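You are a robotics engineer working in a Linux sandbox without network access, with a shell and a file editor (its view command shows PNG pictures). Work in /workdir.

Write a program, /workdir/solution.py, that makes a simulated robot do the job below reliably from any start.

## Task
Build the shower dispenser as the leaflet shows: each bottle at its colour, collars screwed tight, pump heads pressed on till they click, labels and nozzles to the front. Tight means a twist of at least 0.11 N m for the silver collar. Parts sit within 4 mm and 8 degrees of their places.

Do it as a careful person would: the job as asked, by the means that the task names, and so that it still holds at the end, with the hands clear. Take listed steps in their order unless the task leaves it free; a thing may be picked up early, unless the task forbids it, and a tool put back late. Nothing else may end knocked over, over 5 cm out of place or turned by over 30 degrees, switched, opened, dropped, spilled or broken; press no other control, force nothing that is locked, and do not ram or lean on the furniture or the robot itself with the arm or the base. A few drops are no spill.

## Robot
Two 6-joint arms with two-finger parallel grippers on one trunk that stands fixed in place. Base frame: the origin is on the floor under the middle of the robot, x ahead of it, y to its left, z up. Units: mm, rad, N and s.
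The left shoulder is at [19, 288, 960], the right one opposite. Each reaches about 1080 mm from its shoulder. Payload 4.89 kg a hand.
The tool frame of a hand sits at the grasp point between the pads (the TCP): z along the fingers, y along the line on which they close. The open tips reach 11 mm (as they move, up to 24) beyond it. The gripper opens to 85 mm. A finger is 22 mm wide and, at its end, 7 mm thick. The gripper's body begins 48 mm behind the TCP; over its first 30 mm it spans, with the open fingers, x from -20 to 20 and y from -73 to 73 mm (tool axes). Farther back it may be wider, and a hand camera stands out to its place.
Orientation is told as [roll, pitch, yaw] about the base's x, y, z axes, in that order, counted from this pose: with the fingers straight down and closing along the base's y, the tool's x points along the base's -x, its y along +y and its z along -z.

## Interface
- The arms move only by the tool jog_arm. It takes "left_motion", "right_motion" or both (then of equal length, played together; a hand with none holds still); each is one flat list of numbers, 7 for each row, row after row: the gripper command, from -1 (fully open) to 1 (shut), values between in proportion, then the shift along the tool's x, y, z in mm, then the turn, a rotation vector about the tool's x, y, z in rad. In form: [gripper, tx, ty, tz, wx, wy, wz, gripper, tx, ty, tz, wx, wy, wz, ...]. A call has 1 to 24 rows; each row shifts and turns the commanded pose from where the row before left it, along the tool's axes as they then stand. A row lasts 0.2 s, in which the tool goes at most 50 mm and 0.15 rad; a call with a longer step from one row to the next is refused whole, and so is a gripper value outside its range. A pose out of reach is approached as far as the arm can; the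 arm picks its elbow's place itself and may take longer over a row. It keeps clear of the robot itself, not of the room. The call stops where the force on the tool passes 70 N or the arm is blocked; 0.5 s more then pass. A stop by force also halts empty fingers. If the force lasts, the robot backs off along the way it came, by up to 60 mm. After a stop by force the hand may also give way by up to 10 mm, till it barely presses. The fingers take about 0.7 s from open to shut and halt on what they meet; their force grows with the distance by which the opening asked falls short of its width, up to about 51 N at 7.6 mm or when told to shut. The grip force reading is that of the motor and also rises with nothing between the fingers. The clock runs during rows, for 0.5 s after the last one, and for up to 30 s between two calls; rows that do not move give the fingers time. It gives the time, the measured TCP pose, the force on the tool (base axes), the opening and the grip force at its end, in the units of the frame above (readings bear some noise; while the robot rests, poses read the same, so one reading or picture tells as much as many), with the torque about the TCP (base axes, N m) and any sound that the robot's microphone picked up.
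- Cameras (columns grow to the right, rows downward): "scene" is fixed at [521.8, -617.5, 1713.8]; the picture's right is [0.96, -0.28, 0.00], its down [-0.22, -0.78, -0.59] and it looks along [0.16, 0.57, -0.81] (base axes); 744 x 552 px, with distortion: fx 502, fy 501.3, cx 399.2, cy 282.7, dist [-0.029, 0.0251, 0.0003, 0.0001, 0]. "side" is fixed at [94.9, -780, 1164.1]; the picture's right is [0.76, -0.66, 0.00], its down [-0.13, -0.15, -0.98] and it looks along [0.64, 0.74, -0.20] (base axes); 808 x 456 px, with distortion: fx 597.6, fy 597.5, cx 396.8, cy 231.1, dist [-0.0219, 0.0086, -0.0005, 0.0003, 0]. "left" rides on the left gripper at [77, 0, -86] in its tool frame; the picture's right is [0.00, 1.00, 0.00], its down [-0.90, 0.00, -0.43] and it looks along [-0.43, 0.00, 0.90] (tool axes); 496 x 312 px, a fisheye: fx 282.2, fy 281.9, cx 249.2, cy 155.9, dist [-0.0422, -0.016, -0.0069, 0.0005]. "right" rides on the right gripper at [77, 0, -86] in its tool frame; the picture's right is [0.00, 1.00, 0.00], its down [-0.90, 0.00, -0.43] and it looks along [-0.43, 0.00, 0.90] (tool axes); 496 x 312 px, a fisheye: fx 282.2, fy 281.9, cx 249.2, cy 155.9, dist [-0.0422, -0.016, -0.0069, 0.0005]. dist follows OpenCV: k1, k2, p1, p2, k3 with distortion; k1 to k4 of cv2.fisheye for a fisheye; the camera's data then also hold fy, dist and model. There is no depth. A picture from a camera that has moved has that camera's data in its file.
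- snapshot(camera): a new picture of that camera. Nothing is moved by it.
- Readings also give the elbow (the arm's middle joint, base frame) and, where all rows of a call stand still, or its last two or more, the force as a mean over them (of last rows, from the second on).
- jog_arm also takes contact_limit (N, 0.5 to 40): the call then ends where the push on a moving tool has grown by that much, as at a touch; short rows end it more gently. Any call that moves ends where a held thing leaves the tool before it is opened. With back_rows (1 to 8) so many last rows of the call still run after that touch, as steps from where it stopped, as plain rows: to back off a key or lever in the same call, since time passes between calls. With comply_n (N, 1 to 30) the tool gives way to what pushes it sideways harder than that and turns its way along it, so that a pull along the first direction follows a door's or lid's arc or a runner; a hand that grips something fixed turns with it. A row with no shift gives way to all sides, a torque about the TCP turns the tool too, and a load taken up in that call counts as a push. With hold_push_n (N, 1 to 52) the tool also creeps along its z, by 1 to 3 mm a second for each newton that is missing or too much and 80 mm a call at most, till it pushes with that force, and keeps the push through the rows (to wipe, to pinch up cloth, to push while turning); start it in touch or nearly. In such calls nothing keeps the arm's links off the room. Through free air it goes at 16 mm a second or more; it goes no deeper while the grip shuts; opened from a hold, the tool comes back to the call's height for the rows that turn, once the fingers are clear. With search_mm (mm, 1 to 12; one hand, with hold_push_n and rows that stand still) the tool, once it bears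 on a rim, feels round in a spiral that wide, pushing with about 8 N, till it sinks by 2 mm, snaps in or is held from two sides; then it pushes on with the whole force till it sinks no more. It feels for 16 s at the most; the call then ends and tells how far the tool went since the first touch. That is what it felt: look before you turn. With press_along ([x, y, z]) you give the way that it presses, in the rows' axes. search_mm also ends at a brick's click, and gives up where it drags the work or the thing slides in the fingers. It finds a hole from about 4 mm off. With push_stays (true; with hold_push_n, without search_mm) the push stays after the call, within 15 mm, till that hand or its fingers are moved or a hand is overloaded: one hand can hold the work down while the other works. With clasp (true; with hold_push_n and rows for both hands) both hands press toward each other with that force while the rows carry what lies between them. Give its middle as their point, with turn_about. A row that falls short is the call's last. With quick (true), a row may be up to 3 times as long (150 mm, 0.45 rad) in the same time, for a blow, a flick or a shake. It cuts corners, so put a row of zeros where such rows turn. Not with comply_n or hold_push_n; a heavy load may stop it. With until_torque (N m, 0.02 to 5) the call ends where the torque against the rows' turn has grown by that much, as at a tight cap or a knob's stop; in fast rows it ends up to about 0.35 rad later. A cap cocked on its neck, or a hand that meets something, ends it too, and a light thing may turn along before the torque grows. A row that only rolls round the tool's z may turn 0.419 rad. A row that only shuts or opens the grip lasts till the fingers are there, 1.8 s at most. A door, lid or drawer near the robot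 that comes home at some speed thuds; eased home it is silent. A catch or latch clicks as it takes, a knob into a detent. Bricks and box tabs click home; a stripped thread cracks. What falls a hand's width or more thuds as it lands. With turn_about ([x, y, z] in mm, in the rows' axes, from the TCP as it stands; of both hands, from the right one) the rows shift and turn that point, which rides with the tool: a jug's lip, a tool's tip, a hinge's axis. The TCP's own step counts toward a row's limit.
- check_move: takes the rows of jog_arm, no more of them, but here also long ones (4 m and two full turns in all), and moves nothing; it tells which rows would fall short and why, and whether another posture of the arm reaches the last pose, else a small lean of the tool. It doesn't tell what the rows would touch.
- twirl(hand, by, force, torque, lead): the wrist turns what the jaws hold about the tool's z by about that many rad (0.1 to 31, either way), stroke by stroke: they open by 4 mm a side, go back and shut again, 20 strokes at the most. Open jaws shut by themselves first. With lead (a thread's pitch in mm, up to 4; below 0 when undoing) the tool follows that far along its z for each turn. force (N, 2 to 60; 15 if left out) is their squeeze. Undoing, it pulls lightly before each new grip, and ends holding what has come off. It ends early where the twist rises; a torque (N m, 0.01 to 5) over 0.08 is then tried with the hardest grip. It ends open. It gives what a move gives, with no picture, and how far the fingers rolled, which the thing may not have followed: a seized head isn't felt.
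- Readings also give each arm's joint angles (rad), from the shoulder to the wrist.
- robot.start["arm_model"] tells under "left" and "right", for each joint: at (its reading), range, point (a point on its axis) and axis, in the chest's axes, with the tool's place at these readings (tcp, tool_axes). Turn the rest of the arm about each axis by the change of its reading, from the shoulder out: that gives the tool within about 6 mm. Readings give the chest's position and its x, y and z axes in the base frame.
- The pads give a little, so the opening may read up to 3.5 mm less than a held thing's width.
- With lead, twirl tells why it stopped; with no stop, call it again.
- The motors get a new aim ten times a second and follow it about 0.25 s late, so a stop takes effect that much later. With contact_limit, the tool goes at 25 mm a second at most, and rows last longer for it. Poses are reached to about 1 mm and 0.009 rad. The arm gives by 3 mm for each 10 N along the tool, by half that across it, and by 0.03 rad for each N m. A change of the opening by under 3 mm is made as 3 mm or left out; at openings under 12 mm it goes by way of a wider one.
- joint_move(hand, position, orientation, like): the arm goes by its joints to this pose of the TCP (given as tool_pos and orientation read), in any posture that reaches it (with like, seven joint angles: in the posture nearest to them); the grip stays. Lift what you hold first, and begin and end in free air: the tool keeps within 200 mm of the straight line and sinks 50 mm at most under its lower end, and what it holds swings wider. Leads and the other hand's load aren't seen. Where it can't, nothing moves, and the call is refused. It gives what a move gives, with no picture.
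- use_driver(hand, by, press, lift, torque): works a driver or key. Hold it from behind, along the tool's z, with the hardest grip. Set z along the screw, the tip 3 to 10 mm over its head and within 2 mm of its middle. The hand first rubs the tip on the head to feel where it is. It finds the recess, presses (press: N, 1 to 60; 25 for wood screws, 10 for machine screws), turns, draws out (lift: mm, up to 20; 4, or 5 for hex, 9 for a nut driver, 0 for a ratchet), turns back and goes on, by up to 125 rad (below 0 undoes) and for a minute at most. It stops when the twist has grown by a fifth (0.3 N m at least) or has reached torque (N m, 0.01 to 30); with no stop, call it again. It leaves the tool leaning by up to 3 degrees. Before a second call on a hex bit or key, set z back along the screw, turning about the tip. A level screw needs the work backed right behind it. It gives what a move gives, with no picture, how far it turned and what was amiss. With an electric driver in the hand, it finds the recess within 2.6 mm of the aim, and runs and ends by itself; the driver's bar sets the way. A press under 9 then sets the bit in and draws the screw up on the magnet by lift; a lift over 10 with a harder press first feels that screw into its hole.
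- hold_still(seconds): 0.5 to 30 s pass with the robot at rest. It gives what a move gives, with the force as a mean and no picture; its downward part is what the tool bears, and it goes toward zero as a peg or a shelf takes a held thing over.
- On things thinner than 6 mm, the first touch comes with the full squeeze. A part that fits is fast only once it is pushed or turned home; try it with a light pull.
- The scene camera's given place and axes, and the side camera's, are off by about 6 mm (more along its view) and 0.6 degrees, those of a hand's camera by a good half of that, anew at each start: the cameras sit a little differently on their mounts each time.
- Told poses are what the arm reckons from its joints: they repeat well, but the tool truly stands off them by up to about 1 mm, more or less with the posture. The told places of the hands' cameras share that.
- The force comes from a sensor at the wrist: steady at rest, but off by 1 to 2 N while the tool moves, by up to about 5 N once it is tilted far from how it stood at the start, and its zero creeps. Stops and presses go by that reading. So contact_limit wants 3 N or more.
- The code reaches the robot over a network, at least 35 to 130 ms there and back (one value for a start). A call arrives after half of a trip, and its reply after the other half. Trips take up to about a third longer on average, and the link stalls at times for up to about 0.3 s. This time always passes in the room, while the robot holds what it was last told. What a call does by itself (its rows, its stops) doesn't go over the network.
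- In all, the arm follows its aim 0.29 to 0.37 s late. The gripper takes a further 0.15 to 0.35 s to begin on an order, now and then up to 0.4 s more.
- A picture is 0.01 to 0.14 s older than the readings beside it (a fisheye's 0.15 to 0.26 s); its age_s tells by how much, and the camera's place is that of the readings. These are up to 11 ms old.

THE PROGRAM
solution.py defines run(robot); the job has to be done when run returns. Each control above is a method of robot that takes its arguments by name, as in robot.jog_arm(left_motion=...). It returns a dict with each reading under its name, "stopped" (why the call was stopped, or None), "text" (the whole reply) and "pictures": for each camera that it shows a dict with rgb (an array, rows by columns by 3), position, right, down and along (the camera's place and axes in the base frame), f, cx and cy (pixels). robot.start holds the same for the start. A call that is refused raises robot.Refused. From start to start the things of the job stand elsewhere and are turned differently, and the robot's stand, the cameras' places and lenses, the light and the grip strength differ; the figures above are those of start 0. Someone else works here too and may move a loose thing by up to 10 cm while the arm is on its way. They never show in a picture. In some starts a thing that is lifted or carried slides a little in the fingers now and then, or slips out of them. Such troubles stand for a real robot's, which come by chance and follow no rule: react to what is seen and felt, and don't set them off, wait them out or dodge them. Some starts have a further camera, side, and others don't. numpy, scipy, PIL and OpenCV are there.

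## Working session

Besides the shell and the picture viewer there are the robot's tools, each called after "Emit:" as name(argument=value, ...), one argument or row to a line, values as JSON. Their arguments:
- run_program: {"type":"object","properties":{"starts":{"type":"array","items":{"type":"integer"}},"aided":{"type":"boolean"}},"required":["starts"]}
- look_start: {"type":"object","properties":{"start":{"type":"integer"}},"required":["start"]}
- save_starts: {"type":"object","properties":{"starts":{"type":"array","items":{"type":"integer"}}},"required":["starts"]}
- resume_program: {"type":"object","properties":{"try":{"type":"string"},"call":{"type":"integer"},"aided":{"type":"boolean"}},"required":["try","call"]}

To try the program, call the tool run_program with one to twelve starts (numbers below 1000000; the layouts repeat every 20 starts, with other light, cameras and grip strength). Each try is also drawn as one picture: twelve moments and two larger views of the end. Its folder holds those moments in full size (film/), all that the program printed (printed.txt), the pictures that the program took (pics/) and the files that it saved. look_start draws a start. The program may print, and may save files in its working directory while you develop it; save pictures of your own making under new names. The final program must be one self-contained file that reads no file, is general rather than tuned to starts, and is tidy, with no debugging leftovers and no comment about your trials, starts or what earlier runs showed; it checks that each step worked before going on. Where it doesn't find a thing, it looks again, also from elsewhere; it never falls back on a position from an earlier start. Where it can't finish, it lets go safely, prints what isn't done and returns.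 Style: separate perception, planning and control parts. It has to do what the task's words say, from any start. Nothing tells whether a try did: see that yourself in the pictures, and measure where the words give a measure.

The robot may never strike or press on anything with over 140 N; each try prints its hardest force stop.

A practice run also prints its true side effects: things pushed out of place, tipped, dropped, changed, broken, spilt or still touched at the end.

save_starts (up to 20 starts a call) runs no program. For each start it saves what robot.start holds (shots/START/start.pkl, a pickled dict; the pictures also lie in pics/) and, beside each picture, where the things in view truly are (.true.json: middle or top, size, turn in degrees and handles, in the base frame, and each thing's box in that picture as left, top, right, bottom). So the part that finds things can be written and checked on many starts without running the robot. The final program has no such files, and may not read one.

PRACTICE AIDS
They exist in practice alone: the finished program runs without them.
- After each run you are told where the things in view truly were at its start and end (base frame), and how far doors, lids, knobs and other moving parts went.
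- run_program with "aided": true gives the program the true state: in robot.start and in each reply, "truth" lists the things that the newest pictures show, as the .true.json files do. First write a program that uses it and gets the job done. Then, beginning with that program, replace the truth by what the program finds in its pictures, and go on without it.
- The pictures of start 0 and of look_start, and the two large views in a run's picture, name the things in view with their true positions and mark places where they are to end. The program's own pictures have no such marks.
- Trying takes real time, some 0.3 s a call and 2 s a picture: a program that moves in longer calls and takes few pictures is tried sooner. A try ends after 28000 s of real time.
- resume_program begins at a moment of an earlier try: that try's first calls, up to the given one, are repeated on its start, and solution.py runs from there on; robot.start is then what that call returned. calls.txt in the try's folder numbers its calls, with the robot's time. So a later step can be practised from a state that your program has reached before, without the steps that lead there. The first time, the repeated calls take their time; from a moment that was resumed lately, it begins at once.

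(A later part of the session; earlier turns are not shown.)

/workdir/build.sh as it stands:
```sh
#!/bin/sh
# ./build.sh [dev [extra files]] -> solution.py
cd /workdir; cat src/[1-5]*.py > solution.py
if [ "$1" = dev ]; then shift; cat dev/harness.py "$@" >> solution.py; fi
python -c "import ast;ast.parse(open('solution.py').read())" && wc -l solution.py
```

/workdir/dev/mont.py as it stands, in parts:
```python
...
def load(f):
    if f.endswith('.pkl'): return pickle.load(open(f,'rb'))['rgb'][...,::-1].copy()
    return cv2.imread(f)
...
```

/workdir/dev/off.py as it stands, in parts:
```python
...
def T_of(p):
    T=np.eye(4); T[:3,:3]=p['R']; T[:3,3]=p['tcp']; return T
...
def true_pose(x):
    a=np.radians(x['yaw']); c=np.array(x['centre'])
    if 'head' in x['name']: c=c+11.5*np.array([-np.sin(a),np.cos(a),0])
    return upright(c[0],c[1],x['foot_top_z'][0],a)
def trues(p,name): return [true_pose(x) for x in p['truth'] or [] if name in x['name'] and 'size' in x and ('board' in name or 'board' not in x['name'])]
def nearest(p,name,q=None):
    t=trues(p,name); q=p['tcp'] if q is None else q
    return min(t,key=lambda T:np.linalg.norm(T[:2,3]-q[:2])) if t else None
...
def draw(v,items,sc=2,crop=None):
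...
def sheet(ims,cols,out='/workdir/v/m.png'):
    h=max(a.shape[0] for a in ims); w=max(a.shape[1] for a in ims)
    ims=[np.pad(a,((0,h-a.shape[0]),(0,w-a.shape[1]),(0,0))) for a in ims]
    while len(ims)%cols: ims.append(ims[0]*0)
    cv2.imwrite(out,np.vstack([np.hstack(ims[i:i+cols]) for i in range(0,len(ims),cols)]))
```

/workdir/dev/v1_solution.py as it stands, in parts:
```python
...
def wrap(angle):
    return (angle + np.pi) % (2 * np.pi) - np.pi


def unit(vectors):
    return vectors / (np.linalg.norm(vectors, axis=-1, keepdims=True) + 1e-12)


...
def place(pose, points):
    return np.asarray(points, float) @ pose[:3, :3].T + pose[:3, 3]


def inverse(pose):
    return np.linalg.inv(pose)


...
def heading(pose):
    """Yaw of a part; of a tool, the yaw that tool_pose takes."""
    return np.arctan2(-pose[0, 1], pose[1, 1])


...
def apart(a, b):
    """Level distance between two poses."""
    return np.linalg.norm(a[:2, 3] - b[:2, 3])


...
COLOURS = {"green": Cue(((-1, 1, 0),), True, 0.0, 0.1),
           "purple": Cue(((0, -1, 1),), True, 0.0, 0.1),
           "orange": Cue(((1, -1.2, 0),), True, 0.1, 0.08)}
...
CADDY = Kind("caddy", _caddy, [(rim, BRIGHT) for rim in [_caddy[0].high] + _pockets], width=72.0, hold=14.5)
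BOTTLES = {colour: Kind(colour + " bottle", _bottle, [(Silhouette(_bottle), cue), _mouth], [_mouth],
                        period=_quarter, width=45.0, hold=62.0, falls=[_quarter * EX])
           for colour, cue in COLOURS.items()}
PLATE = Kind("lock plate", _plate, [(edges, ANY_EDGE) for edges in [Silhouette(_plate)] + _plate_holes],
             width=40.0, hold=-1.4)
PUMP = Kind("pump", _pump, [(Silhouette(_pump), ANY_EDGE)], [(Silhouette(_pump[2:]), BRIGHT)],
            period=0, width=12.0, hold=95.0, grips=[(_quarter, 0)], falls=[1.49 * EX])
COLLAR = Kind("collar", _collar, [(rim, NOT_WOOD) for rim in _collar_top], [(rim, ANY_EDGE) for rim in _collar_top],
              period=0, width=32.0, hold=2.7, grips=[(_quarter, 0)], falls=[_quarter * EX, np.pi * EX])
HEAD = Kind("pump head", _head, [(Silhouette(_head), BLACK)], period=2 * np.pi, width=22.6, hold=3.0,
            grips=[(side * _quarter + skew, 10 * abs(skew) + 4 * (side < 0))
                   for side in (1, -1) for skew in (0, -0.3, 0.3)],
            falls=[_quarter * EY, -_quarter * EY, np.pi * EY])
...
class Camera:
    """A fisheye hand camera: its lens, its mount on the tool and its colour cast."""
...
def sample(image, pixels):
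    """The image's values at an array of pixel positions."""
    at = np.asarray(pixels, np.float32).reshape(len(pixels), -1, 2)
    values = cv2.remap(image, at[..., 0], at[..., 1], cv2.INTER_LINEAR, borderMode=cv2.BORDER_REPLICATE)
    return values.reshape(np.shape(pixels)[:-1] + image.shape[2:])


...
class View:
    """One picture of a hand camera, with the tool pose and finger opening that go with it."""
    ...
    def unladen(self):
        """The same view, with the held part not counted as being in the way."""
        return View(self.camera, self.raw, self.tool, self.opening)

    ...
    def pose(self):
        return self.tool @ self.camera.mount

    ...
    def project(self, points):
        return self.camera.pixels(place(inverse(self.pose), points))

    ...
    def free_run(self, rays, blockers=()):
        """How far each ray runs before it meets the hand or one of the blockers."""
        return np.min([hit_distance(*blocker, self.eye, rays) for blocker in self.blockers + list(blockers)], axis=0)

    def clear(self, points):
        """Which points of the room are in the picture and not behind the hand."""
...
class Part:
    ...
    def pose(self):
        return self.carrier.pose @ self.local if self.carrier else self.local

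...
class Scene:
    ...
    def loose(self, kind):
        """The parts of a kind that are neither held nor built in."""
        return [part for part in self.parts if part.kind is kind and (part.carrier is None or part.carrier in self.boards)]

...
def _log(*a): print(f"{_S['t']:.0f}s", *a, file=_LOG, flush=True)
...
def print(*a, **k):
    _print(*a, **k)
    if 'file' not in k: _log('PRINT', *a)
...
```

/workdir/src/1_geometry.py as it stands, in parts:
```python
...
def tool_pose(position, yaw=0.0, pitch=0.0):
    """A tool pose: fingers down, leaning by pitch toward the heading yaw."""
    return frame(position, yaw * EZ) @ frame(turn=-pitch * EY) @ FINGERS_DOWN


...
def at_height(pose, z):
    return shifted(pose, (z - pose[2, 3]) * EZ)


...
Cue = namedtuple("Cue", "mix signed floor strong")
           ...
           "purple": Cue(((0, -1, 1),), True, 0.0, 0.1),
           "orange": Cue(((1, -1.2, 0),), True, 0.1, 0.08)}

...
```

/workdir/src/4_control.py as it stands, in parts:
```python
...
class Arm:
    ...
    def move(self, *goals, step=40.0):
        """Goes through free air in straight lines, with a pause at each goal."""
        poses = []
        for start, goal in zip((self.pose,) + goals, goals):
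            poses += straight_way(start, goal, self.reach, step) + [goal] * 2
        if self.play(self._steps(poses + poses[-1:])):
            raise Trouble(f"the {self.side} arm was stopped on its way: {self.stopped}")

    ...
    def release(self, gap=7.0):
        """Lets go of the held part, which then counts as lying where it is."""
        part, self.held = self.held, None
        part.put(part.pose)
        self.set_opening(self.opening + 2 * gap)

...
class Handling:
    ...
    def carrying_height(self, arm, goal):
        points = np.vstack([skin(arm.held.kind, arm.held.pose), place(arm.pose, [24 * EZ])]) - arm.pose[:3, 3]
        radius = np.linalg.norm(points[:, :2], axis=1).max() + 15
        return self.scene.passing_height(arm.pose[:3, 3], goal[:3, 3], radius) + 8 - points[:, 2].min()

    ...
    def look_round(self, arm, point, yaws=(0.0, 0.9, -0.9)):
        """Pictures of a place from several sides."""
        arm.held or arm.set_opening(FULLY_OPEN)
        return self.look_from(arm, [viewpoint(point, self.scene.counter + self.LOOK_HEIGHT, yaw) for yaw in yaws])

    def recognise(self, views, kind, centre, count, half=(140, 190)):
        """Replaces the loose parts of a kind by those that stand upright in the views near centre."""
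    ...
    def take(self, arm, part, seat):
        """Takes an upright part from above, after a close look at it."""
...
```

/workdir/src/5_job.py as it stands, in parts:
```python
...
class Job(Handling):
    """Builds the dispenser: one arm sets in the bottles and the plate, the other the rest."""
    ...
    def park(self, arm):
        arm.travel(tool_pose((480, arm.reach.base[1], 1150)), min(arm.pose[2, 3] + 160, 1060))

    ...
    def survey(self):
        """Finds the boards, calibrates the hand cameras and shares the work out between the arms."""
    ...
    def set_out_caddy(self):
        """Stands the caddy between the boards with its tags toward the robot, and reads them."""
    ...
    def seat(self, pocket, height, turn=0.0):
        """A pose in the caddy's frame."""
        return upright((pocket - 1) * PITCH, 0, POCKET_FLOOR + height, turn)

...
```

```bash
cd /workdir && cat dev/off.py dev/mont.py; ls runs/009_start46/*.pkl | sed 's/.*\///' | tr '\n' ' '
```

```text
"""offline helpers"""
import pickle,glob,sys,time,os
exec(''.join(open(f).read() for f in sorted(glob.glob('/workdir/src/[123]*.py'))))
np.set_printoptions(precision=2,suppress=True,linewidth=200)
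def T_of(p):
    T=np.eye(4); T[:3,:3]=p['R']; T[:3,3]=p['tcp']; return T
class Run:
    def __init__(s,run):
        s.P=[]; s.cam={}; s.z={}; s.name=run
        for f in sorted(glob.glob(f'/workdir/runs/{run}/[0-9]*.pkl')):
            p=pickle.load(open(f,'rb')); p['tag']=os.path.basename(f)[4:-4]; p['n']=int(os.path.basename(f)[:3]); s.P.append(p)
            if p['side'] not in s.cam: s.cam[p['side']]=Camera(p,T_of(p))
            p['v']=View(s.cam[p['side']],p['rgb'],T_of(p),p['w'])
        for side in s.cam:
            Q=[p for p in s.P if p['side']==side and p['tag'] in('survey','cal')]
            s.z[side]=calibrate([p['v'] for p in Q],Q[1]['tcp'],838)
            for p in Q: p['v']._clear=None
    def get(s,*tags,side=None): return [p for p in s.P if p['tag'] in tags and side in(None,p['side'])]
def true_pose(x):
    a=np.radians(x['yaw']); c=np.array(x['centre'])
    if 'head' in x['name']: c=c+11.5*np.array([-np.sin(a),np.cos(a),0])
    return upright(c[0],c[1],x['foot_top_z'][0],a)
def trues(p,name): return [true_pose(x) for x in p['truth'] or [] if name in x['name'] and 'size' in x and ('board' in name or 'board' not in x['name'])]
def nearest(p,name,q=None):
    t=trues(p,name); q=p['tcp'] if q is None else q
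    return min(t,key=lambda T:np.linalg.norm(T[:2,3]-q[:2])) if t else None
def err(T,U,sym=2*np.pi): return np.r_[(T-U)[:3,3],np.degrees((heading(T)-heading(U)+sym/2)%sym-sym/2)]
def draw(v,items,sc=2,crop=None):
    a=cv2.resize(v.raw[...,::-1],None,fx=sc,fy=sc,interpolation=cv2.INTER_CUBIC); al=[]
    for sh,T in [(e,T) for k,T in items for e,_ in (k.marks if hasattr(k,'marks') else k)]:
        P,n=visible_edges(v,sh,T); uv=v.project(place(T,P)) if len(P) else np.zeros((0,2)); al.append(uv)
        for u in (uv+.5)*sc-.5: cv2.circle(a,(int(round(u[0])),int(round(u[1]))),1 if sc>3 else 0,(0,0,255),-1)
    if crop:
        al=np.vstack(al); c=((al.min(0)+al.max(0))/2*sc).astype(int) if len(al) else np.array(a.shape[1::-1])//2; h=crop*sc
        a=np.pad(a,((h,h),(h,h),(0,0)))[c[1]:c[1]+2*h,c[0]:c[0]+2*h]
    return np.ascontiguousarray(a)
def sheet(ims,cols,out='/workdir/v/m.png'):
    h=max(a.shape[0] for a in ims); w=max(a.shape[1] for a in ims)
    ims=[np.pad(a,((0,h-a.shape[0]),(0,w-a.shape[1]),(0,0))) for a in ims]
    while len(ims)%cols: ims.append(ims[0]*0)
    cv2.imwrite(out,np.vstack([np.hstack(ims[i:i+cols]) for i in range(0,len(ims),cols)]))
import sys,pickle,cv2,numpy as np
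def load(f):
    if f.endswith('.pkl'): return pickle.load(open(f,'rb'))['rgb'][...,::-1].copy()
    return cv2.imread(f)
def mont(files,out,cols=2,sc=1.5):
    ims=[]
    for f in files:
        a=load(f) if isinstance(f,str) else f
        a=cv2.resize(a,None,fx=sc,fy=sc,interpolation=cv2.INTER_CUBIC)
        if isinstance(f,str): cv2.putText(a,f.split('/')[-1],(5,15),0,.5,(0,0,255),1)
        ims.append(a)
    h=max(a.shape[0] for a in ims); w=max(a.shape[1] for a in ims)
    ims=[np.pad(a,((0,h-a.shape[0]),(0,w-a.shape[1]),(0,0))) for a in ims]
    while len(ims)%cols: ims.append(ims[0]*0)
    cv2.imwrite(out,np.vstack([np.hstack(ims[i:i+cols]) for i in range(0,len(ims),cols)]))
if __name__=='__main__': mont(sys.argv[3:],'v/m.png',int(sys.argv[1]),float(sys.argv[2]))
001_survey.pkl 002_survey.pkl 003_survey.pkl 004_survey.pkl 005_survey.pkl 006_survey.pkl 007_survey.pkl 008_survey.pkl 009_survey.pkl 010_survey.pkl 011_survey.pkl 012_survey.pkl 013_set_out_caddy-take.pkl 014_set_out_caddy-take-lies_between_fingers.pkl 015_set_out_caddy.pkl 016_fit_bottles.pkl 017_fit_bottles.pkl 018_fit_bottles.pkl 019_fit_bottles-take.pkl 020_fit_bottles-take-lies_between_fingers.pkl 021_fit_bottles-aim.pkl 022_fit_bottles-inspect.pkl 023_fit_bottles-take.pkl 024_fit_bottles-take-lies_between_fingers.pkl 025_fit_bottles-aim.pkl 026_fit_bottles-inspect.pkl 027_fit_bottles-take.pkl 028_fit_bottles-take-lies_between_fingers.pkl 029_fit_bottles-aim.pkl 030_fit_bottles-inspect.pkl 031_fit_plate-take.pkl 032_fit_plate-take-lies_between_fingers.pkl 033_fit_plate-aim.pkl 034_fit_plate-inspect.pkl 035_fit_plate-find.pkl 036_fit_plate-find.pkl 037_fit_plate-find.pkl 038_fit_plate-take.pkl 
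```

```bash
cd /workdir && python - <<'E'
s=open('dev/off.py').read()
a=s.index('def T_of(p):'); b=s.index('def true_pose(x):')
s=s[:a]+'''KINDS={k.name:k for k in [CADDY,PLATE,PUMP,COLLAR,HEAD,*BOTTLES.values()]}
class Run:
    def __init__(s,run):
        s.P={}; s.name=run; cams={}
        fs=sorted(glob.glob(f'/workdir/runs/{run}/[0-9]*.pkl'))
        for f in fs:
            p=pickle.load(open(f,'rb')); p['tag']=os.path.basename(f)[4:-4]; p['n']=int(os.path.basename(f)[:3]); p['tcp']=p['tool'][:3,3]; s.P[p['n']]=p; cams[p['side']]=p['cam']; p['run']=run
        for p in s.P.values():
            c=Camera.__new__(Camera); c.__dict__.update(cams[p['side']])
            p['v']=View(c,p['rgb'],p['tool'],p['w'],p['held'] and (KINDS[p['held'][0]].solids,p['held'][1]))
    def __getitem__(s,n): return s.P[n]
    def get(s,*tags,side=None): return [p for p in s.P.values() if p['tag'] in tags and side in(None,p['side'])]
def runs(*prefixes): return [Run(os.path.basename(d)) for pre in prefixes for d in sorted(glob.glob(f'/workdir/runs/{pre}_start*'))]
def believed(p,name): return [T for n,T,c in p['parts'] if n==name]
def blockers_of(p,pose): return [(KINDS[n].solids,T) for n,T,c in p['parts'] if c!='Arm' and 3<np.linalg.norm((T-pose)[:3,3]) and apart(T,pose)<130]
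'''+s[b:]
open('dev/off.py','w').write(s)
E
cat > /tmp/a.py <<'E'
exec(open('/workdir/dev/off.py').read())
r=Run('009_start46'); ims=[]
for n in (13,14): ims.append(draw(r[n]['v'],[(CADDY,nearest(r[n],'caddy'))],1.3))
for n in (33,34): ims.append(draw(r[n]['v'].unladen(),[(PLATE,nearest(r[n],'plate'))],1.3))
for n in (26,38): ims.append(draw(r[n]['v'],[],1.3))
sheet(ims,2)
E
python /tmp/a.py
```

```text
(no output)
```

View /workdir/v/m.png

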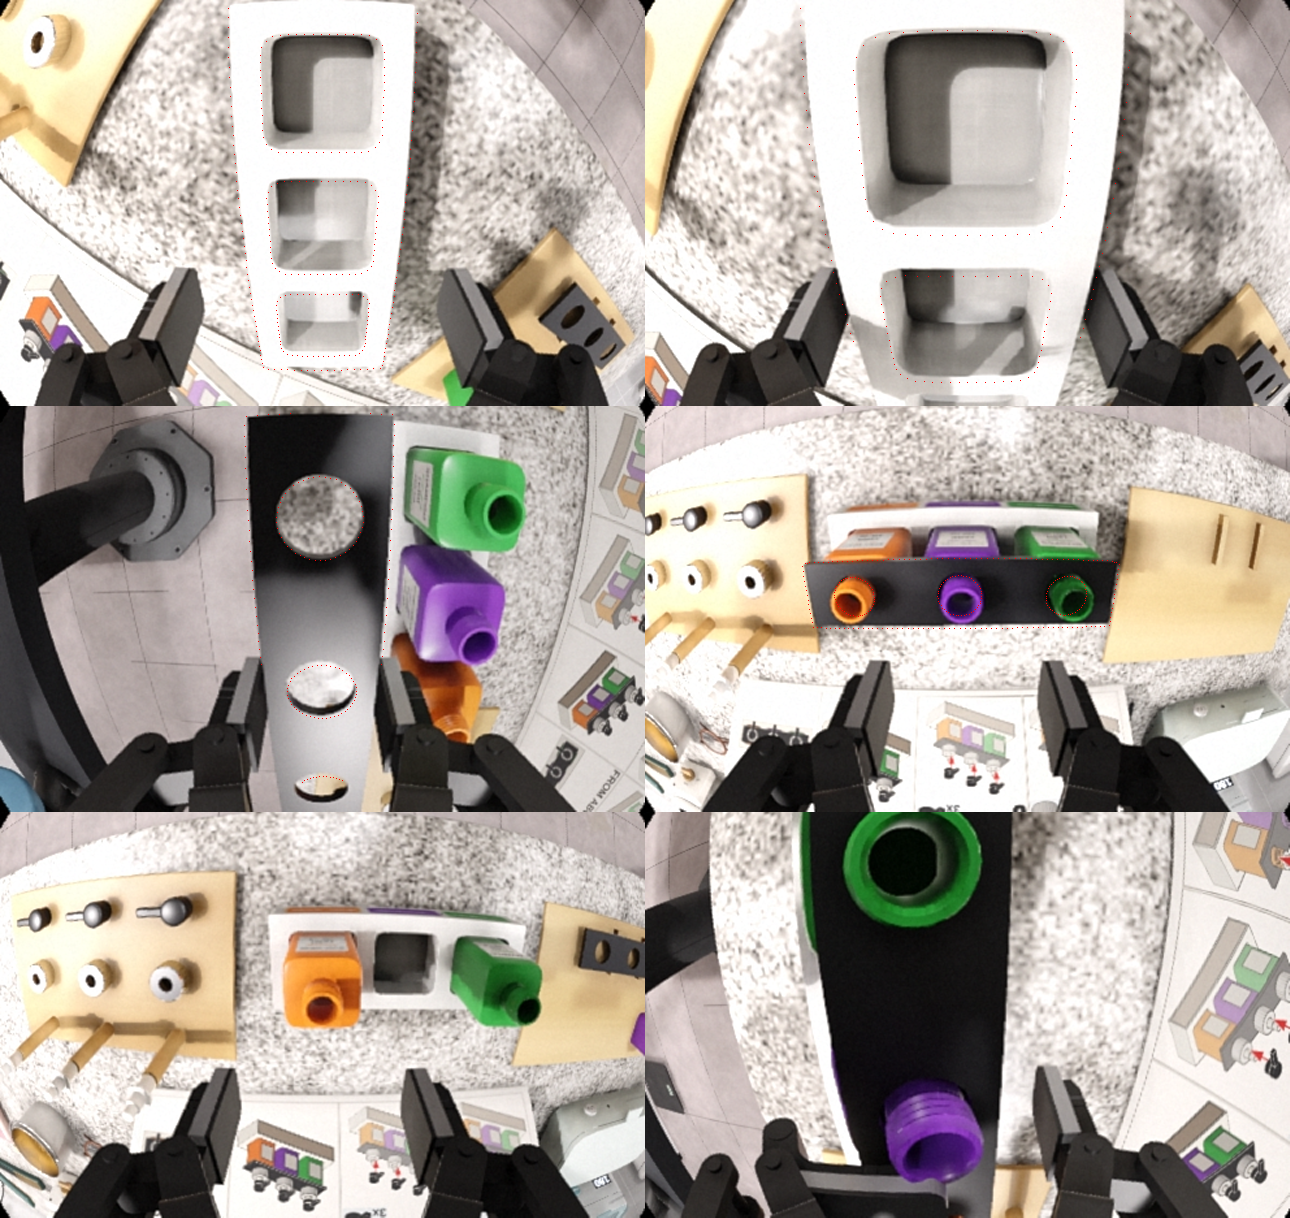

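```bash
cd /workdir && grep -E "tags|caddy" runs/009_start47/log.txt | sed -E 's/ +/ /g' | head -12 | cut -c1-140; echo; python - <<'E'
import re,glob,numpy as np
for d in sorted(glob.glob('runs/009_start*')):
    L=open(d+'/log.txt').read().splitlines(); out=[]
    for l in L:
        if ' grip ' in l:
            e=np.array(re.search(r'err \[([^\]]*)\]',l).group(1).split(),float)
            out.append(f"{l.split(' grip ')[1].split(' w ')[0].split()[-1][:2]}:{np.hypot(*e[:2]):.1f}/{e[2]:.0f}/{e[3]:.0f}/{e[4]:.0f}")
    print(d[-2:],' '.join(out))
    # tightening
    seq=[];cur=[]
    for l in L:
        m=re.search(r'roll (\S+) -> (\S+) z (\S+) .* M (\S+) (\w+)',l)
        if m:
            if m.group(5)=='True': cur.append('|')
            if m.group(1)=='0.03' or m.group(5)=='True': cur.append(m.group(4)[1:4])
        elif cur and 'stopped' not in l: seq.append(' '.join(cur)); cur=[]
    print('   ',' '.join(seq), [l.split('pressed ')[1][:10] for l in L if 'pressed' in l])
E
```

```text
61s tags ['green', 'purple', 'orange'] [579.9 24.5 837.4] 26.0
72s #13 refit caddy sup 0.23 n285 d [2. 0.1 0. ] 0.1 err [21. 65.6 -0.6 1.2 0. ]
72s take RAISED Upset('the caddy is not where it was')
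72s PRINT Looking again: the caddy is not where it was.
82s #16 refit caddy sup 0.91 n892 d [-0.7 -0.1 0. ] 0.3 err [-0.4 0.1 -0.6 0.3 0. ]
82s #16 refit caddy sup 0.71 n772 d [-0.6 0.1 0. ] 0.2 err [-54.7 -25.5 -0.6 0.3 0. ]
82s #16 refit caddy sup 0.69 n919 d [-0.8 -0.3 0. ] 0.2 err [53.9 25.8 -0.6 0.3 0. ]
82s tags None [560.6 -40.9 837.4] 25.0
88s #17 refit caddy sup 0.93 n285 d [-0.4 -0.2 0. ] -0.0 err [-0.8 -0.1 -0.6 0.3 0. ]
93s #18 refit caddy sup 0.60 n162 d [-0. -0. 0.] 0.1 err [-0.8 -0.1 -0.6 0.4 0. ]
95s took caddy w 72.0 yaw 25 at [560.4 -40.9 867.6]
113s #19 refit caddy sup 0.97 n307 d [-0.2 0. 0. ] 0.1 err [-0.3 0.4 -0.5 -0.3 0. ]

41 bo:0.6/-0/0/1 bo:0.7/0/0/0 bo:0.7/-0/0/0 pl:0.8/-0/0/0 pu:1.8/-0/0/1 pu:1.5/1/-0/1 pu:1.2/-0/0/1 co:1.6/-0/0/0 co:1.3/-0/0/0 co:1.8/-0/-0/0 he:1.0/-0/-1/0 he:0.6/0/0/0 he:0.7/-0/-0/0
    | 0.0 .10 .10 .12 .12 .14 .13 .15 .11 .19 | .00 .14 .12 .13 .13 .16 .16 .17 .17 .18 | 0.0 .02 .11 .12 .14 .16 .16 .15 .18 ['True 995.1', 'True 995.1', 'True 990.9']
42 bo:0.7/0/1/0 bo:0.5/0/0/0 bo:1.1/0/-1/0 pl:0.8/0/-0/0 pu:1.1/1/0/1 pu:0.3/0/0/0 pu:0.8/0/0/1 co:0.4/0/-0/1 co:0.5/1/-0/0 co:0.7/0/-0/0 he:0.1/1/-0/0 he:0.4/0/-1/1 he:0.5/0/-0/0
    | .00 .11 .12 .15 .15 .15 .17 | 0.0 .12 .09 .12 .14 .16 | 0.0 .13 .14 .14 .15 .16 .17 .18 ['True 992.4', 'True 995.8', 'True 995.5']
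43 bo:0.7/0/0/1 bo:0.9/-1/2/0 bo:1.8/-0/1/1 pl:1.3/-0/-1/1 pu:1.2/-0/0/1 pu:1.4/-0/0/1 pu:1.9/-0/0/1 co:0.6/-0/-0/0 co:0.8/-0/-0/0 co:1.0/-0/-0/1 he:0.6/0/-1/0 he:0.5/-1/-0/0 he:0.7/-0/-0/1
    | 0.0 .11 .12 .12 .14 .17 .17 .17 .20 | .00 .11 .12 .14 .13 .16 .16 .17 .20 | .00 .13 .14 .13 .14 .17 .18 ['True 991.6', 'True 994.3', 'True 993.7']
44 bo:0.3/-1/-0/0 bo:0.4/-0/-0/1 bo:1.0/0/-0/0 bo:0.7/0/-0/1 pl:0.9/0/-0/0 pu:1.7/0/-0/1 pu:2.4/-0/0/1 pu:1.1/0/0/1 co:2.0/-0/-0/1 co:1.4/-0/-0/0 co:1.9/-0/0/1 he:0.4/0/-9/1 he:1.1/-0/-0/1 he:0.8/-0/-0/1
    | .00 .10 .11 .14 .15 .14 .18 .19 | .01 .11 .13 .14 .15 .17 .18 .18 .19 .20 | .01 .11 .10 .13 .16 .15 .15 .19 .21 ['True 993.9', 'True 994.4', 'True 996.0']
45 bo:0.4/1/0/1 bo:0.8/1/1/0 bo:0.1/1/0/1 pl:0.4/1/0/0 pu:0.3/1/0/1 pu:1.0/1/-0/1 pu:0.5/1/0/1 co:0.9/1/-0/0 co:0.3/1/0/1 co:0.4/1/0/0 he:0.3/1/-0/0 he:1.0/1/0/0 he:0.2/1/1/4
    | 0.0 .14 .15 .13 .16 .18 .19 | 0.0 .11 .11 .13 .16 .17 | .00 .10 .11 .11 .12 .13 .15 .17 ['True 995.9', 'True 994.0', 'True 997.7']
46 bo:0.8/-0/1/1 bo:0.3/-0/-0/0 bo:0.0/-0/0/0 pl:0.2/-1/-0/0
     []
47 bo:0.4/-0/0/1 bo:347.5/113/3/0
     []
48 bo:0.7/-0/0/0 bo:0.5/-0/1/1 bo:0.0/-0/-0/1 pl:0.6/1/0/0 pu:0.9/0/-0/2 pu:1.2/0/0/2 pu:0.7/-0/0/1 co:0.9/-0/-0/0 co:1.1/-0/-0/1 co:0.6/0/0/1 he:0.4/-0/-1/1 he:0.6/-1/0/0 he:0.5/-0/-0/0
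    | .01 .13 .14 .15 .19 .17 .18 .20 | .00 .13 .14 .14 .15 .16 .18 | .01 .10 .12 .14 .16 .16 .17 ['True 994.7', 'True 994.9', 'True 994.6']
49 bo:0.4/-1/0/1 bo:0.6/0/0/0 bo:0.8/-0/-0/1 pl:1.1/-0/0/1 pu:2.1/-0/-0/1 pu:1.8/0/0/1 pu:3.4/0/0/0 co:2.5/0/-0/0 co:1.5/0/0/0 co:1.8/-0/-0/1 he:1.2/-0/-1/0 he:0.8/0/-1/1 he:0.9/0/-1/1
    | 0.0 0.0 .09 .10 .13 .14 .15 | 0.0 .06 .07 .10 .12 .14 .16 | 0.0 .05 .12 .13 .14 .15 .15 .17 ['True 993.6', 'True 994.2', 'True 995.2']
50 bo:0.7/0/1/0 bo:355.2/113/-4/0
     []
```

```bash
cd /workdir && cat > dev/slides.py <<'E'
exec(open('/workdir/dev/off.py').read())
def raw(p,key,q):
    c=[x for x in p['truth'] or [] if key in x['name'] and 'size' in x and 'board' not in x['name']]
    return min(c,key=lambda x:np.linalg.norm(np.array(x['centre'])-q)) if c else None
for r in runs(*sys.argv[1:]):
    out=[]
    for n,p in r.P.items():
        if p['tag'].endswith('lies_between_fingers') and n+1 in r.P and r[n+1]['held']:
            q=r[n+1]; name=q['held'][0]; key={'pump':'white pump','pump head':'head','lock plate':'plate'}.get(name,name.split()[0])
            a,b=raw(p,key,p['tcp']-(0,0,30)),raw(q,key,q['tcp']-(0,0,30))
            if a is None or b is None: continue
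            A=place(inverse(p['tool']),a['centre']); B=place(inverse(q['tool']),b['centre'])
            tw=np.degrees(wrap(np.radians(b['yaw']-a['yaw'])-heading(q['tool'])+heading(p['tool'])))
            d=B-A
            if abs(d[0])>1.8 or abs(d[2])>1.8 or abs(tw)>2.5 or b['tilt']>2: out.append(f"#{n+1} {key} d{d.round(1)} tw{tw:.0f} tilt{b['tilt']:.0f} w{q['w']}")
    print(r.name,' | '.join(out))
E
python dev/slides.py 009; cat > /tmp/a.py <<'E'
exec(open('/workdir/dev/off.py').read())
S={k:[] for k in ('green','purple','orange','wood')}
for r in runs('008','009'):
    for p in r.get('fit_bottles','fit_bottles-take','fit_bottles-inspect'):
        v=p['v']
        for c in COLOURS:
            for T in trues(p,c):
                pts=place(T,[(x,y,85) for x in(-16,16) for y in (-16,0,16)]+[(x,22.5,z) for x in(-15,0,15) for z in(50,70)]+[(s*22.5,x,z) for s in(-1,1) for x in(-15,0,15) for z in(50,70)])
                rays=unit(pts-v.eye); ok=v.clear(pts)&(v.free_run(rays,blockers_of(p,T)+[(BOTTLES[c].solids,T)])>np.linalg.norm(pts-v.eye,axis=1)-4)
                if ok.any(): S[c].append(sample(v.rgb,v.project(pts[ok])))
        for B in p['boards'][:1]:
            pts=place(B,[(x,y,8) for x in range(-125,126,10) for y in range(-15,80,10)]); rays=unit(pts-v.eye)
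            bl=[(BOTTLES['green'].solids,T) for c in COLOURS for T in trues(p,c)]
            ok=v.clear(pts)&np.isinf(v.free_run(rays,bl))
            if ok.any(): S['wood'].append(sample(v.rgb,v.project(pts[ok])))
S={k:np.vstack(v) for k,v in S.items()}
for mix in [(1,-1.2,0),(1,-.85,-.5),(1,-1,-.3),(1,-.9,-.45),(1,-.7,-.7),(1,-1,-.45),(-1,1,0),(0,-1,1)]:
    print(mix,*[f"{k} {np.percentile(a@mix/(a.mean(1)+15),[3,15,50,85,97])}" for k,a in S.items()])
E
python /tmp/a.py
```

```text
009_start41 
009_start42 
009_start43 
009_start44 #65 head d[-0.6 -1.1 -0.5] tw9 tilt1 w22.3
009_start45 #69 head d[-0.2 -0.3  1.1] tw-1 tilt4 w22.8
009_start46 
009_start47 #29 orange d[-420.6  -68.   113.2] tw-3 tilt0 w45.2
009_start48 #35 plate d[-0.6 -0.4  2.3] tw-0 tilt0 w40.1
009_start49 #32 purple d[-2.5 -0.7  0.1] tw-0 tilt1 w45.1 | #36 plate d[ 2.  -1.  -0.6] tw-0 tilt1 w40.1
009_start50 #25 orange d[429.   66.  112.2] tw4 tilt0 w45.2
(1, -1.2, 0) green [-1.42 -1.34 -1.04 -0.41 -0.22] purple [-0.06  0.1   0.36  0.51  0.59] orange [-0.05  0.14  0.42  0.66  0.86] wood [-0.15 -0.11 -0.06  0.01  0.16]
(1, -0.85, -0.5) green [-1.16 -1.09 -0.86 -0.42 -0.23] purple [-0.28 -0.17 -0.1   0.01  0.24] orange [-0.14  0.16  0.57  0.82  0.99] wood [-0.23 -0.16 -0.08  0.03  0.23]
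(1, -1, -0.3) green [-1.28 -1.2  -0.94 -0.43 -0.25] purple [-0.19 -0.06  0.09  0.21  0.35] orange [-0.11  0.14  0.5   0.74  0.93] wood [-0.2  -0.15 -0.08  0.01  0.19]
(1, -0.9, -0.45) green [-1.2  -1.14 -0.89 -0.43 -0.25] purple [-0.26 -0.15 -0.06  0.06  0.26] orange [-0.14  0.14  0.54  0.79  0.97] wood [-0.23 -0.17 -0.09  0.02  0.21]
(1, -0.7, -0.7) green [-1.04 -0.98 -0.78 -0.41 -0.22] purple [-0.37 -0.33 -0.27 -0.15  0.15] orange [-0.16  0.17  0.64  0.9   1.06] wood [-0.25 -0.17 -0.08  0.05  0.27]
(1, -1, -0.45) green [-1.35 -1.28 -1.02 -0.52 -0.34] purple [-0.34 -0.21 -0.1   0.02  0.22] orange [-0.23  0.05  0.45  0.72  0.91] wood [-0.33 -0.27 -0.18 -0.08  0.13]
(-1, 1, 0) green [0.03 0.21 0.77 1.05 1.13] purple [-0.65 -0.57 -0.45 -0.24 -0.1 ] orange [-0.97 -0.8  -0.59 -0.32 -0.14] wood [-0.32 -0.2  -0.13 -0.08 -0.04]
(0, -1, 1) green [-1.04 -0.95 -0.77 -0.3  -0.08] purple [-0.08  0.24  0.76  0.96  1.05] orange [-0.67 -0.63 -0.53 -0.25 -0.05] wood [-0.39 -0.32 -0.24 -0.17 -0.12]
```

```bash
cd /workdir
python - <<'E'
import pickle,glob
for f in sorted(glob.glob('runs/006_start34/*.pkl'))[::-1]:
    p=pickle.load(open(f,'rb')); t=p.get('truth') or []
    t=t['things'] if isinstance(t,dict) else t
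    x=[x for x in t if x.get('tilt',0)>30]
    if x: print(f,x[0]); break
E
grep -n -B3 -A1 "left the tool" runs/006_start34/printed.txt | cut -c1-260
```

```text
runs/006_start34/134_end.pkl {'name': 'black pump head', 'centre': [587.0, -114.0, 848.0], 'size': [23.0, 46.0, 20.0], 'yaw': 126.0, 'tilt': 180, 'foot_top_z': [838.0, 858.0]}
17-  screw 18.6 975.3 964.7 [0.6 0.4 0.1] [ 0.   -0.02 -0.15] None stopped in row 7 (right hand): the torque grew by the amount
18-  tw [0.01, 0.0, 0.0, -0.01, 0.02, 0.02] None
19-collar tcp 964.7 ([666.0, -76.0, 950.0], -85.0, 0)
20:SLIP lift head [ 11.4  -0.8  17.3 -89.    0.   22.8] [ -63.4  -12.3  133.  -122.   154.     0. ] stopped in row 5 (right hand): the held thing left the tool; the commanded pose is now the measured one None t 640.6
21- lost ([618.0, -287.0, 856.0], 0)
```

```bash
cd /workdir && python - <<'E'
p='src/1_geometry.py'; s=open(p).read()
s=s.replace('"orange": Cue(((1, -1.2, 0),), True, 0.1, 0.08)','"orange": Cue(((1, -0.85, -0.5),), True, 0.08, 0.1)')
open(p,'w').write(s)
E
cat > dev/droplab.py <<'E'

def _run(robot):
    job = Job(robot); scene = job.scene; job.survey(); job.set_out_caddy()
    rng = np.random.default_rng(int(abs(robot.start['left_tool_pos'][0]) * 10))
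    def drop(arm, board, part):
        try:
            job.take(arm, part, scene.caddy.pose @ job.seat(1, 0))
            B = board.pose[:3, 3]; C = scene.caddy.pose[:3, 3]
            to = B + rng.uniform(0, .7) * (C - B) + (rng.uniform(-90, -10), 0, 0)
            high = at_height(arm.pose, job.carrying_height(arm, tool_pose(to)))
            arm.move(high)
            big = part.kind in BOTTLES.values()
            goal = tool_pose((to[0], to[1], high[2, 3] + rng.uniform(0, 15)), heading(high) + rng.uniform(-1, 1), rng.choice([0, rng.uniform(-.7, .5)]) if not big else -.6)
            arm.move(goal)
            arm.release(); scene.parts.remove(part)
            views = job.look_round(arm, to)
            _log('DROP', part.kind.name, to, 'h', goal[2, 3], 'views', _S['n'])
        except Trouble as t: _log('TROUBLE', t)
    arm, board = job.bottle_arm, job.bottle_board
    views = job.look_round(arm, board.pose[:3, 3])
    for kind in [PLATE, *BOTTLES.values()]: job.recognise(views, kind, board.pose[:3, 3], 1)
    for kind in [PLATE, *list(BOTTLES.values())[int(rng.integers(2)):][:2]]:
        for part in scene.loose(kind): drop(arm, board, part)
    job.park(arm)
    arm, board = job.pump_arm, job.pump_board
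    views = job.look_round(arm, board.pose[:3, 3])
    for kind in (COLLAR, HEAD): job.recognise(views, kind, board.pose[:3, 3], 3)
    for kind in (HEAD, COLLAR, PUMP, HEAD, COLLAR, PUMP, HEAD, COLLAR):
        if scene.loose(kind): drop(arm, board, scene.loose(kind)[0])
    job.park(arm)
E
./build.sh dev dev/droplab.py
```

```text
1578 solution.py
```

Emit:
run_program(
  starts=[46,47,51,52],
  aided=true,
)

```text
start 46: the program ran to its end; ended at 456 s after 247 calls; force stops 0; side effects: sd purple on the floor; sd top is still touched; picture: runs/010_start46/film.png
truly, at the start (base frame, mm): dispenser caddy middle [634.0, 29.0, 857.0], turned 35.0 degrees; green shampoo bottle middle [689.0, 219.0, 899.0], turned -91.0 degrees; white pump middle [695.0, -164.0, 906.0], turned -94.0 degrees; purple conditioner bottle middle [691.0, 379.0, 899.0], turned -91.0 degrees; white pump middle [689.0, -244.0, 906.0], turned -94.0 degrees; orange body wash bottle middle [690.0, 299.0, 899.0], turned -91.0 degrees; white pump middle [683.0, -324.0, 906.0], turned -94.0 degrees; black lock plate middle [600.0, 300.0, 857.0], turned -91.0 degrees; silver collar middle [638.0, -160.0, 855.0], turned -94.0 degrees; black pump head middle [578.0, -157.0, 856.0], turned -4.0 degrees; silver collar middle [632.0, -240.0, 855.0], turned -94.0 degrees; black pump head middle [572.0, -236.0, 856.0], turned -4.0 degrees; silver collar middle [626.0, -319.0, 855.0], turned -94.0 degrees; black pump head middle [566.0, -316.0, 856.0], turned -4.0 degrees; pump board middle [627.0, -239.0, 878.0], turned -94.0 degrees; bottle board middle [650.0, 299.0, 846.0], turned -91.0 degrees
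truly, at the end (base frame, mm): dispenser caddy middle [619.0, 28.0, 857.0], turned -90.0 degrees; green shampoo bottle middle [621.0, 311.0, 874.0], turned -81.0 degrees; white pump middle [627.0, -176.0, 853.0], turned 80.0 degrees; purple conditioner bottle middle [234.0, 192.0, 22.0], turned -66.0 degrees; white pump middle [645.0, -280.0, 857.0], turned 49.0 degrees; orange body wash bottle middle [754.0, 294.0, 892.0], turned -97.0 degrees; white pump middle [683.0, -324.0, 906.0], turned -94.0 degrees; black lock plate middle [613.0, 166.0, 848.0], turned -16.0 degrees; silver collar middle [68.0, -180.0, 61.0], turned -80.0 degrees; black pump head middle [546.0, -4.0, 848.0], turned -1.0 degrees; silver collar middle [609.0, -187.0, 855.0], turned -130.0 degrees; black pump head middle [583.0, -199.0, 856.0], turned -147.0 degrees; silver collar middle [548.0, -209.0, 855.0], turned -146.0 degrees; black pump head middle [100.0, -6.0, 150.0], turned 5.0 degrees; bottle board middle [650.0, 299.0, 846.0], turned -91.0 degrees; pump board middle [627.0, -239.0, 878.0], turned -94.0 degrees
truly, parts that move: wax pot's bail turns from 0 (shut) to 180 (open) degrees: -0 at the start, -0 to -0 on the way, -0 at the end; make-up drawer slides from 0 (shut) to 360 (open) mm: 0 at the start, 0 to 0 on the way, 0 at the end; UV steriliser start button slides from 0 (shut) to 2 (open) mm: -0 at the start, -0 to -0 on the way, -0 at the end; UV steriliser lid turns from 0 (shut) to 105 (open) degrees: -0 at the start, -0 to -0 on the way, -0 at the end; nail drawer slides from 0 (shut) to 360 (open) mm: 0 at the start, 0 to 0 on the way, 0 at the end; steamer nozzle turns from 0 (shut) to 30 (open) degrees: -0 at the start, -0 to -0 on the way, -0 at the end
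t 456 pics 76 real 557

start 47: the program ran to its end; ended at 449 s after 247 calls; force stops 0; side effects: none; picture: runs/010_start47/film.png
truly, at the start (base frame, mm): dispenser caddy middle [580.0, 24.0, 857.0], turned 26.0 degrees; green shampoo bottle middle [639.0, 226.0, 899.0], turned -93.0 degrees; white pump middle [647.0, -177.0, 906.0], turned -89.0 degrees; purple conditioner bottle middle [648.0, 386.0, 899.0], turned -93.0 degrees; white pump middle [648.0, -257.0, 906.0], turned -89.0 degrees; orange body wash bottle middle [644.0, 306.0, 899.0], turned -93.0 degrees; white pump middle [650.0, -336.0, 906.0], turned -89.0 degrees; black lock plate middle [554.0, 311.0, 857.0], turned -93.0 degrees; silver collar middle [590.0, -178.0, 855.0], turned -89.0 degrees; black pump head middle [530.0, -181.0, 856.0], turned 1.0 degrees; silver collar middle [591.0, -258.0, 855.0], turned -89.0 degrees; black pump head middle [532.0, -261.0, 856.0], turned 1.0 degrees; silver collar middle [593.0, -338.0, 855.0], turned -89.0 degrees; black pump head middle [533.0, -341.0, 856.0], turned 1.0 degrees; bottle board middle [604.0, 308.0, 846.0], turned -93.0 degrees; pump board middle [586.0, -258.0, 878.0], turned -89.0 degrees
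truly, at the end (base frame, mm): dispenser caddy middle [575.0, 25.0, 857.0], turned -91.0 degrees; green shampoo bottle middle [549.0, 260.0, 875.0], turned -93.0 degrees; white pump middle [584.0, -202.0, 853.0], turned -50.0 degrees; purple conditioner bottle middle [629.0, 176.0, 870.0], turned 87.0 degrees; white pump middle [586.0, -125.0, 849.0], turned 145.0 degrees; orange body wash bottle middle [644.0, 306.0, 899.0], turned -93.0 degrees; white pump middle [650.0, -336.0, 906.0], turned -89.0 degrees; black lock plate middle [544.0, 317.0, 854.0], turned -158.0 degrees; silver collar middle [513.0, -82.0, 847.0], turned -90.0 degrees; black pump head middle [517.0, -125.0, 848.0], turned -11.0 degrees; silver collar middle [472.0, -94.0, 847.0], turned -140.0 degrees; black pump head middle [526.0, -152.0, 861.0], turned -52.0 degrees; silver collar middle [493.0, 5.0, 854.0], turned 13.0 degrees; black pump head middle [511.0, -171.0, 856.0], turned 9.0 degrees; bottle board middle [604.0, 308.0, 846.0], turned -93.0 degrees; pump board middle [586.0, -258.0, 878.0], turned -89.0 degrees
truly, parts that move: UV steriliser start button slides from 0 (shut) to 2 (open) mm: -0 at the start, -0 to -0 on the way, -0 at the end; wax pot's bail turns from 0 (shut) to 180 (open) degrees: -0 at the start, -0 to -0 on the way, -0 at the end; make-up drawer slides from 0 (shut) to 360 (open) mm: 0 at the start, 0 to 0 on the way, 0 at the end; UV steriliser lid turns from 0 (shut) to 105 (open) degrees: -0 at the start, -0 to -0 on the way, -0 at the end; steamer nozzle turns from 0 (shut) to 30 (open) degrees: -0 at the start, -0 to -0 on the way, -0 at the end; nail drawer slides from 0 (shut) to 360 (open) mm: 0 at the start, 0 to 0 on the way, 0 at the end
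t 449 pics 76 real 468

start 51: the program ran to its end; ended at 360 s after 183 calls; force stops 0; side effects: sd purple on the floor; picture: runs/010_start51/film.png
truly, at the start (base frame, mm): dispenser caddy middle [641.0, 120.0, 857.0], turned 141.0 degrees; green shampoo bottle middle [674.0, 316.0, 899.0], turned -91.0 degrees; white pump middle [699.0, -52.0, 906.0], turned -88.0 degrees; purple conditioner bottle middle [675.0, 476.0, 899.0], turned -91.0 degrees; white pump middle [703.0, -132.0, 906.0], turned -88.0 degrees; orange body wash bottle middle [675.0, 396.0, 899.0], turned -91.0 degrees; white pump middle [706.0, -212.0, 906.0], turned -88.0 degrees; black lock plate middle [585.0, 396.0, 857.0], turned -91.0 degrees; silver collar middle [642.0, -55.0, 855.0], turned -88.0 degrees; black pump head middle [583.0, -58.0, 856.0], turned 2.0 degrees; silver collar middle [646.0, -135.0, 855.0], turned -88.0 degrees; black pump head middle [584.0, -120.0, 856.0], turned 14.0 degrees; silver collar middle [649.0, -214.0, 855.0], turned -88.0 degrees; black pump head middle [576.0, -215.0, 856.0], turned 167.0 degrees; pump board middle [641.0, -135.0, 878.0], turned -88.0 degrees; bottle board middle [635.0, 396.0, 846.0], turned -91.0 degrees
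truly, at the end (base frame, mm): dispenser caddy middle [607.0, 118.0, 857.0], turned -90.0 degrees; green shampoo bottle middle [674.0, 315.0, 899.0], turned -90.0 degrees; white pump middle [556.0, -29.0, 854.0], turned -31.0 degrees; purple conditioner bottle middle [446.0, 799.0, 22.0], turned 57.0 degrees; white pump middle [584.0, 34.0, 878.0], turned -18.0 degrees; orange body wash bottle middle [542.0, 328.0, 873.0], turned -165.0 degrees; white pump middle [706.0, -212.0, 906.0], turned -88.0 degrees; black lock plate middle [617.0, 346.0, 859.0], turned -155.0 degrees; silver collar middle [643.0, -55.0, 855.0], turned -88.0 degrees; black pump head middle [583.0, -58.0, 856.0], turned 2.0 degrees; silver collar middle [618.0, -79.0, 855.0], turned -78.0 degrees; black pump head middle [584.0, -120.0, 856.0], turned 14.0 degrees; silver collar middle [649.0, -215.0, 855.0], turned -88.0 degrees; black pump head middle [596.0, -239.0, 856.0], turned 158.0 degrees; bottle board middle [635.0, 396.0, 846.0], turned -90.0 degrees; UV steriliser start button middle [794.0, 400.0, 868.0], slid to -0.0 (shut 0.0, open 2.0)
truly, parts that move: wax pot's bail turns from 0 (shut) to 180 (open) degrees: -0 at the start, -0 to -0 on the way, -0 at the end; UV steriliser start button slides from 0 (shut) to 2 (open) mm: -0 at the start, -0 to -0 on the way, -0 at the end; UV steriliser lid turns from 0 (shut) to 105 (open) degrees: -0 at the start, -0 to -0 on the way, -0 at the end; nail drawer slides from 0 (shut) to 360 (open) mm: 0 at the start, 0 to 0 on the way, 0 at the end; steamer nozzle turns from 0 (shut) to 30 (open) degrees: -0 at the start, -0 to -0 on the way, -0 at the end
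t 360 pics 56 real 373

start 52: the program ran to its end; ended at 413 s after 224 calls; force stops 0; side effects: sd pump on the floor; picture: runs/010_start52/film.png
truly, at the start (base frame, mm): dispenser caddy middle [630.0, 26.0, 857.0], turned 28.0 degrees; green shampoo bottle middle [672.0, 275.0, 899.0], turned -84.0 degrees; white pump middle [707.0, -130.0, 906.0], turned -94.0 degrees; purple conditioner bottle middle [671.0, 431.0, 899.0], turned 153.0 degrees; white pump middle [702.0, -210.0, 906.0], turned -94.0 degrees; orange body wash bottle middle [664.0, 354.0, 899.0], turned -84.0 degrees; white pump middle [697.0, -290.0, 906.0], turned -94.0 degrees; black lock plate middle [575.0, 346.0, 857.0], turned -84.0 degrees; silver collar middle [650.0, -127.0, 855.0], turned -94.0 degrees; black pump head middle [590.0, -124.0, 856.0], turned -4.0 degrees; silver collar middle [632.0, -184.0, 855.0], turned 43.0 degrees; black pump head middle [585.0, -204.0, 856.0], turned -4.0 degrees; silver collar middle [640.0, -287.0, 855.0], turned -94.0 degrees; black pump head middle [556.0, -290.0, 856.0], turned -105.0 degrees; pump board middle [640.0, -206.0, 878.0], turned -94.0 degrees; wax pot's bail middle [825.0, -380.0, 899.0], turned to -0.0 degrees (shut 0.0, open 180.0)
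truly, at the end (base frame, mm): dispenser caddy middle [612.0, 71.0, 857.0], turned -90.0 degrees; green shampoo bottle middle [584.0, 264.0, 868.0], turned -113.0 degrees; white pump middle [703.0, -159.0, 853.0], turned -145.0 degrees; purple conditioner bottle middle [606.0, 74.0, 900.0], turned -102.0 degrees; white pump middle [130.0, 191.0, 7.0], turned -149.0 degrees; orange body wash bottle middle [664.0, 354.0, 899.0], turned -84.0 degrees; white pump middle [697.0, -290.0, 906.0], turned -93.0 degrees; black lock plate middle [518.0, 245.0, 843.0], turned -56.0 degrees; silver collar middle [556.0, -101.0, 855.0], turned -57.0 degrees; black pump head middle [590.0, -125.0, 856.0], turned -3.0 degrees; silver collar middle [583.0, -107.0, 874.0], turned 45.0 degrees; black pump head middle [585.0, -204.0, 856.0], turned -3.0 degrees; silver collar middle [627.0, -196.0, 858.0], turned -90.0 degrees; black pump head middle [616.0, -144.0, 856.0], turned -49.0 degrees; bottle board middle [625.0, 350.0, 846.0], turned -84.0 degrees; pump board middle [640.0, -207.0, 878.0], turned -93.0 degrees
truly, parts that move: wax pot's bail turns from 0 (shut) to 180 (open) degrees: -0 at the start, -0 to -0 on the way, -0 at the end; make-up drawer slides from 0 (shut) to 360 (open) mm: 0 at the start, 0 to 0 on the way, 0 at the end; UV steriliser start button slides from 0 (shut) to 2 (open) mm: -0 at the start, -0 to -0 on the way, -0 at the end; UV steriliser lid turns from 0 (shut) to 105 (open) degrees: -0 at the start, -0 to -0 on the way, -0 at the end; nail drawer slides from 0 (shut) to 360 (open) mm: 0 at the start, 0 to 0 on the way, 0 at the end; steamer nozzle turns from 0 (shut) to 30 (open) degrees: -0 at the start, -0 to -0 on the way, -0 at the end
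t 413 pics 68 real 441
```

```bash
cd /workdir
grep -h -E "TROUBLE|RAISED" runs/010*/log.txt | cut -c1-120; cat > /tmp/a.py <<'E'
exec(open('/workdir/dev/off.py').read())
import re
ims=[]
for r in runs('010'):
    D=[(l.split('DROP ')[1].split(' [')[0],int(l.split()[-1])) for l in open(f'/workdir/runs/{r.name}/log.txt') if 'DROP' in l]
    n=D[-1][1]
    print(r.name,[(x['name'].split()[-1][:4],[int(c) for c in x['centre']],x['tilt']) for x in r[n-2]['truth'] if 'size' in x and x.get('tilt',0)>2])
    ims.append(draw(r[n-2]['v'],[],1.4))
sheet(ims,2)
E
python /tmp/a.py
```

```text
228s take RAISED Upset('the pump head is not where it was')
228s TROUBLE the pump head is not where it was
294s take RAISED Upset('the pump head is not where it was')
294s TROUBLE the pump head is not where it was
308s take RAISED Upset('the collar could not be taken')
308s TROUBLE the collar could not be taken
342s take RAISED Upset('the pump head is not where it was')
342s TROUBLE the pump head is not where it was
355s take RAISED Upset('the collar could not be taken')
355s TROUBLE the collar could not be taken
311s take RAISED Upset('the pump head could not be taken')
311s TROUBLE the pump head could not be taken
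381s take RAISED Upset('the pump head could not be taken')
381s TROUBLE the pump head could not be taken
010_start46 [('bott', [621, 311, 874], 90), ('pump', [627, -176, 853], 85), ('bott', [234, 192, 22], 90), ('pump', [645, -280, 857], 81), ('bott', [754, 294, 892], 58), ('coll', [68, -180, 61], 90), ('head', [546, -4, 848], 180), ('head', [100, -6, 150], 180)]
010_start47 [('bott', [549, 260, 875], 82), ('pump', [584, -202, 853], 85), ('bott', [629, 176, 870], 80), ('pump', [586, -125, 849], 91), ('plat', [544, 317, 854], 170), ('coll', [472, -94, 847], 180), ('head', [526, -152, 861], 15), ('coll', [493, 5, 854], 90)]
010_start51 [('pump', [556, -29, 854], 100), ('bott', [446, 799, 22], 90), ('pump', [584, 34, 878], 118), ('bott', [542, 328, 873], 80), ('plat', [617, 346, 859], 171)]
010_start52 [('bott', [584, 264, 868], 90), ('pump', [703, -159, 853], 84), ('bott', [606, 74, 900], 104), ('pump', [130, 191, 7], 85), ('plat', [518, 245, 843], 10), ('coll', [583, -107, 874], 4), ('coll', [627, -196, 858], 12)]
```

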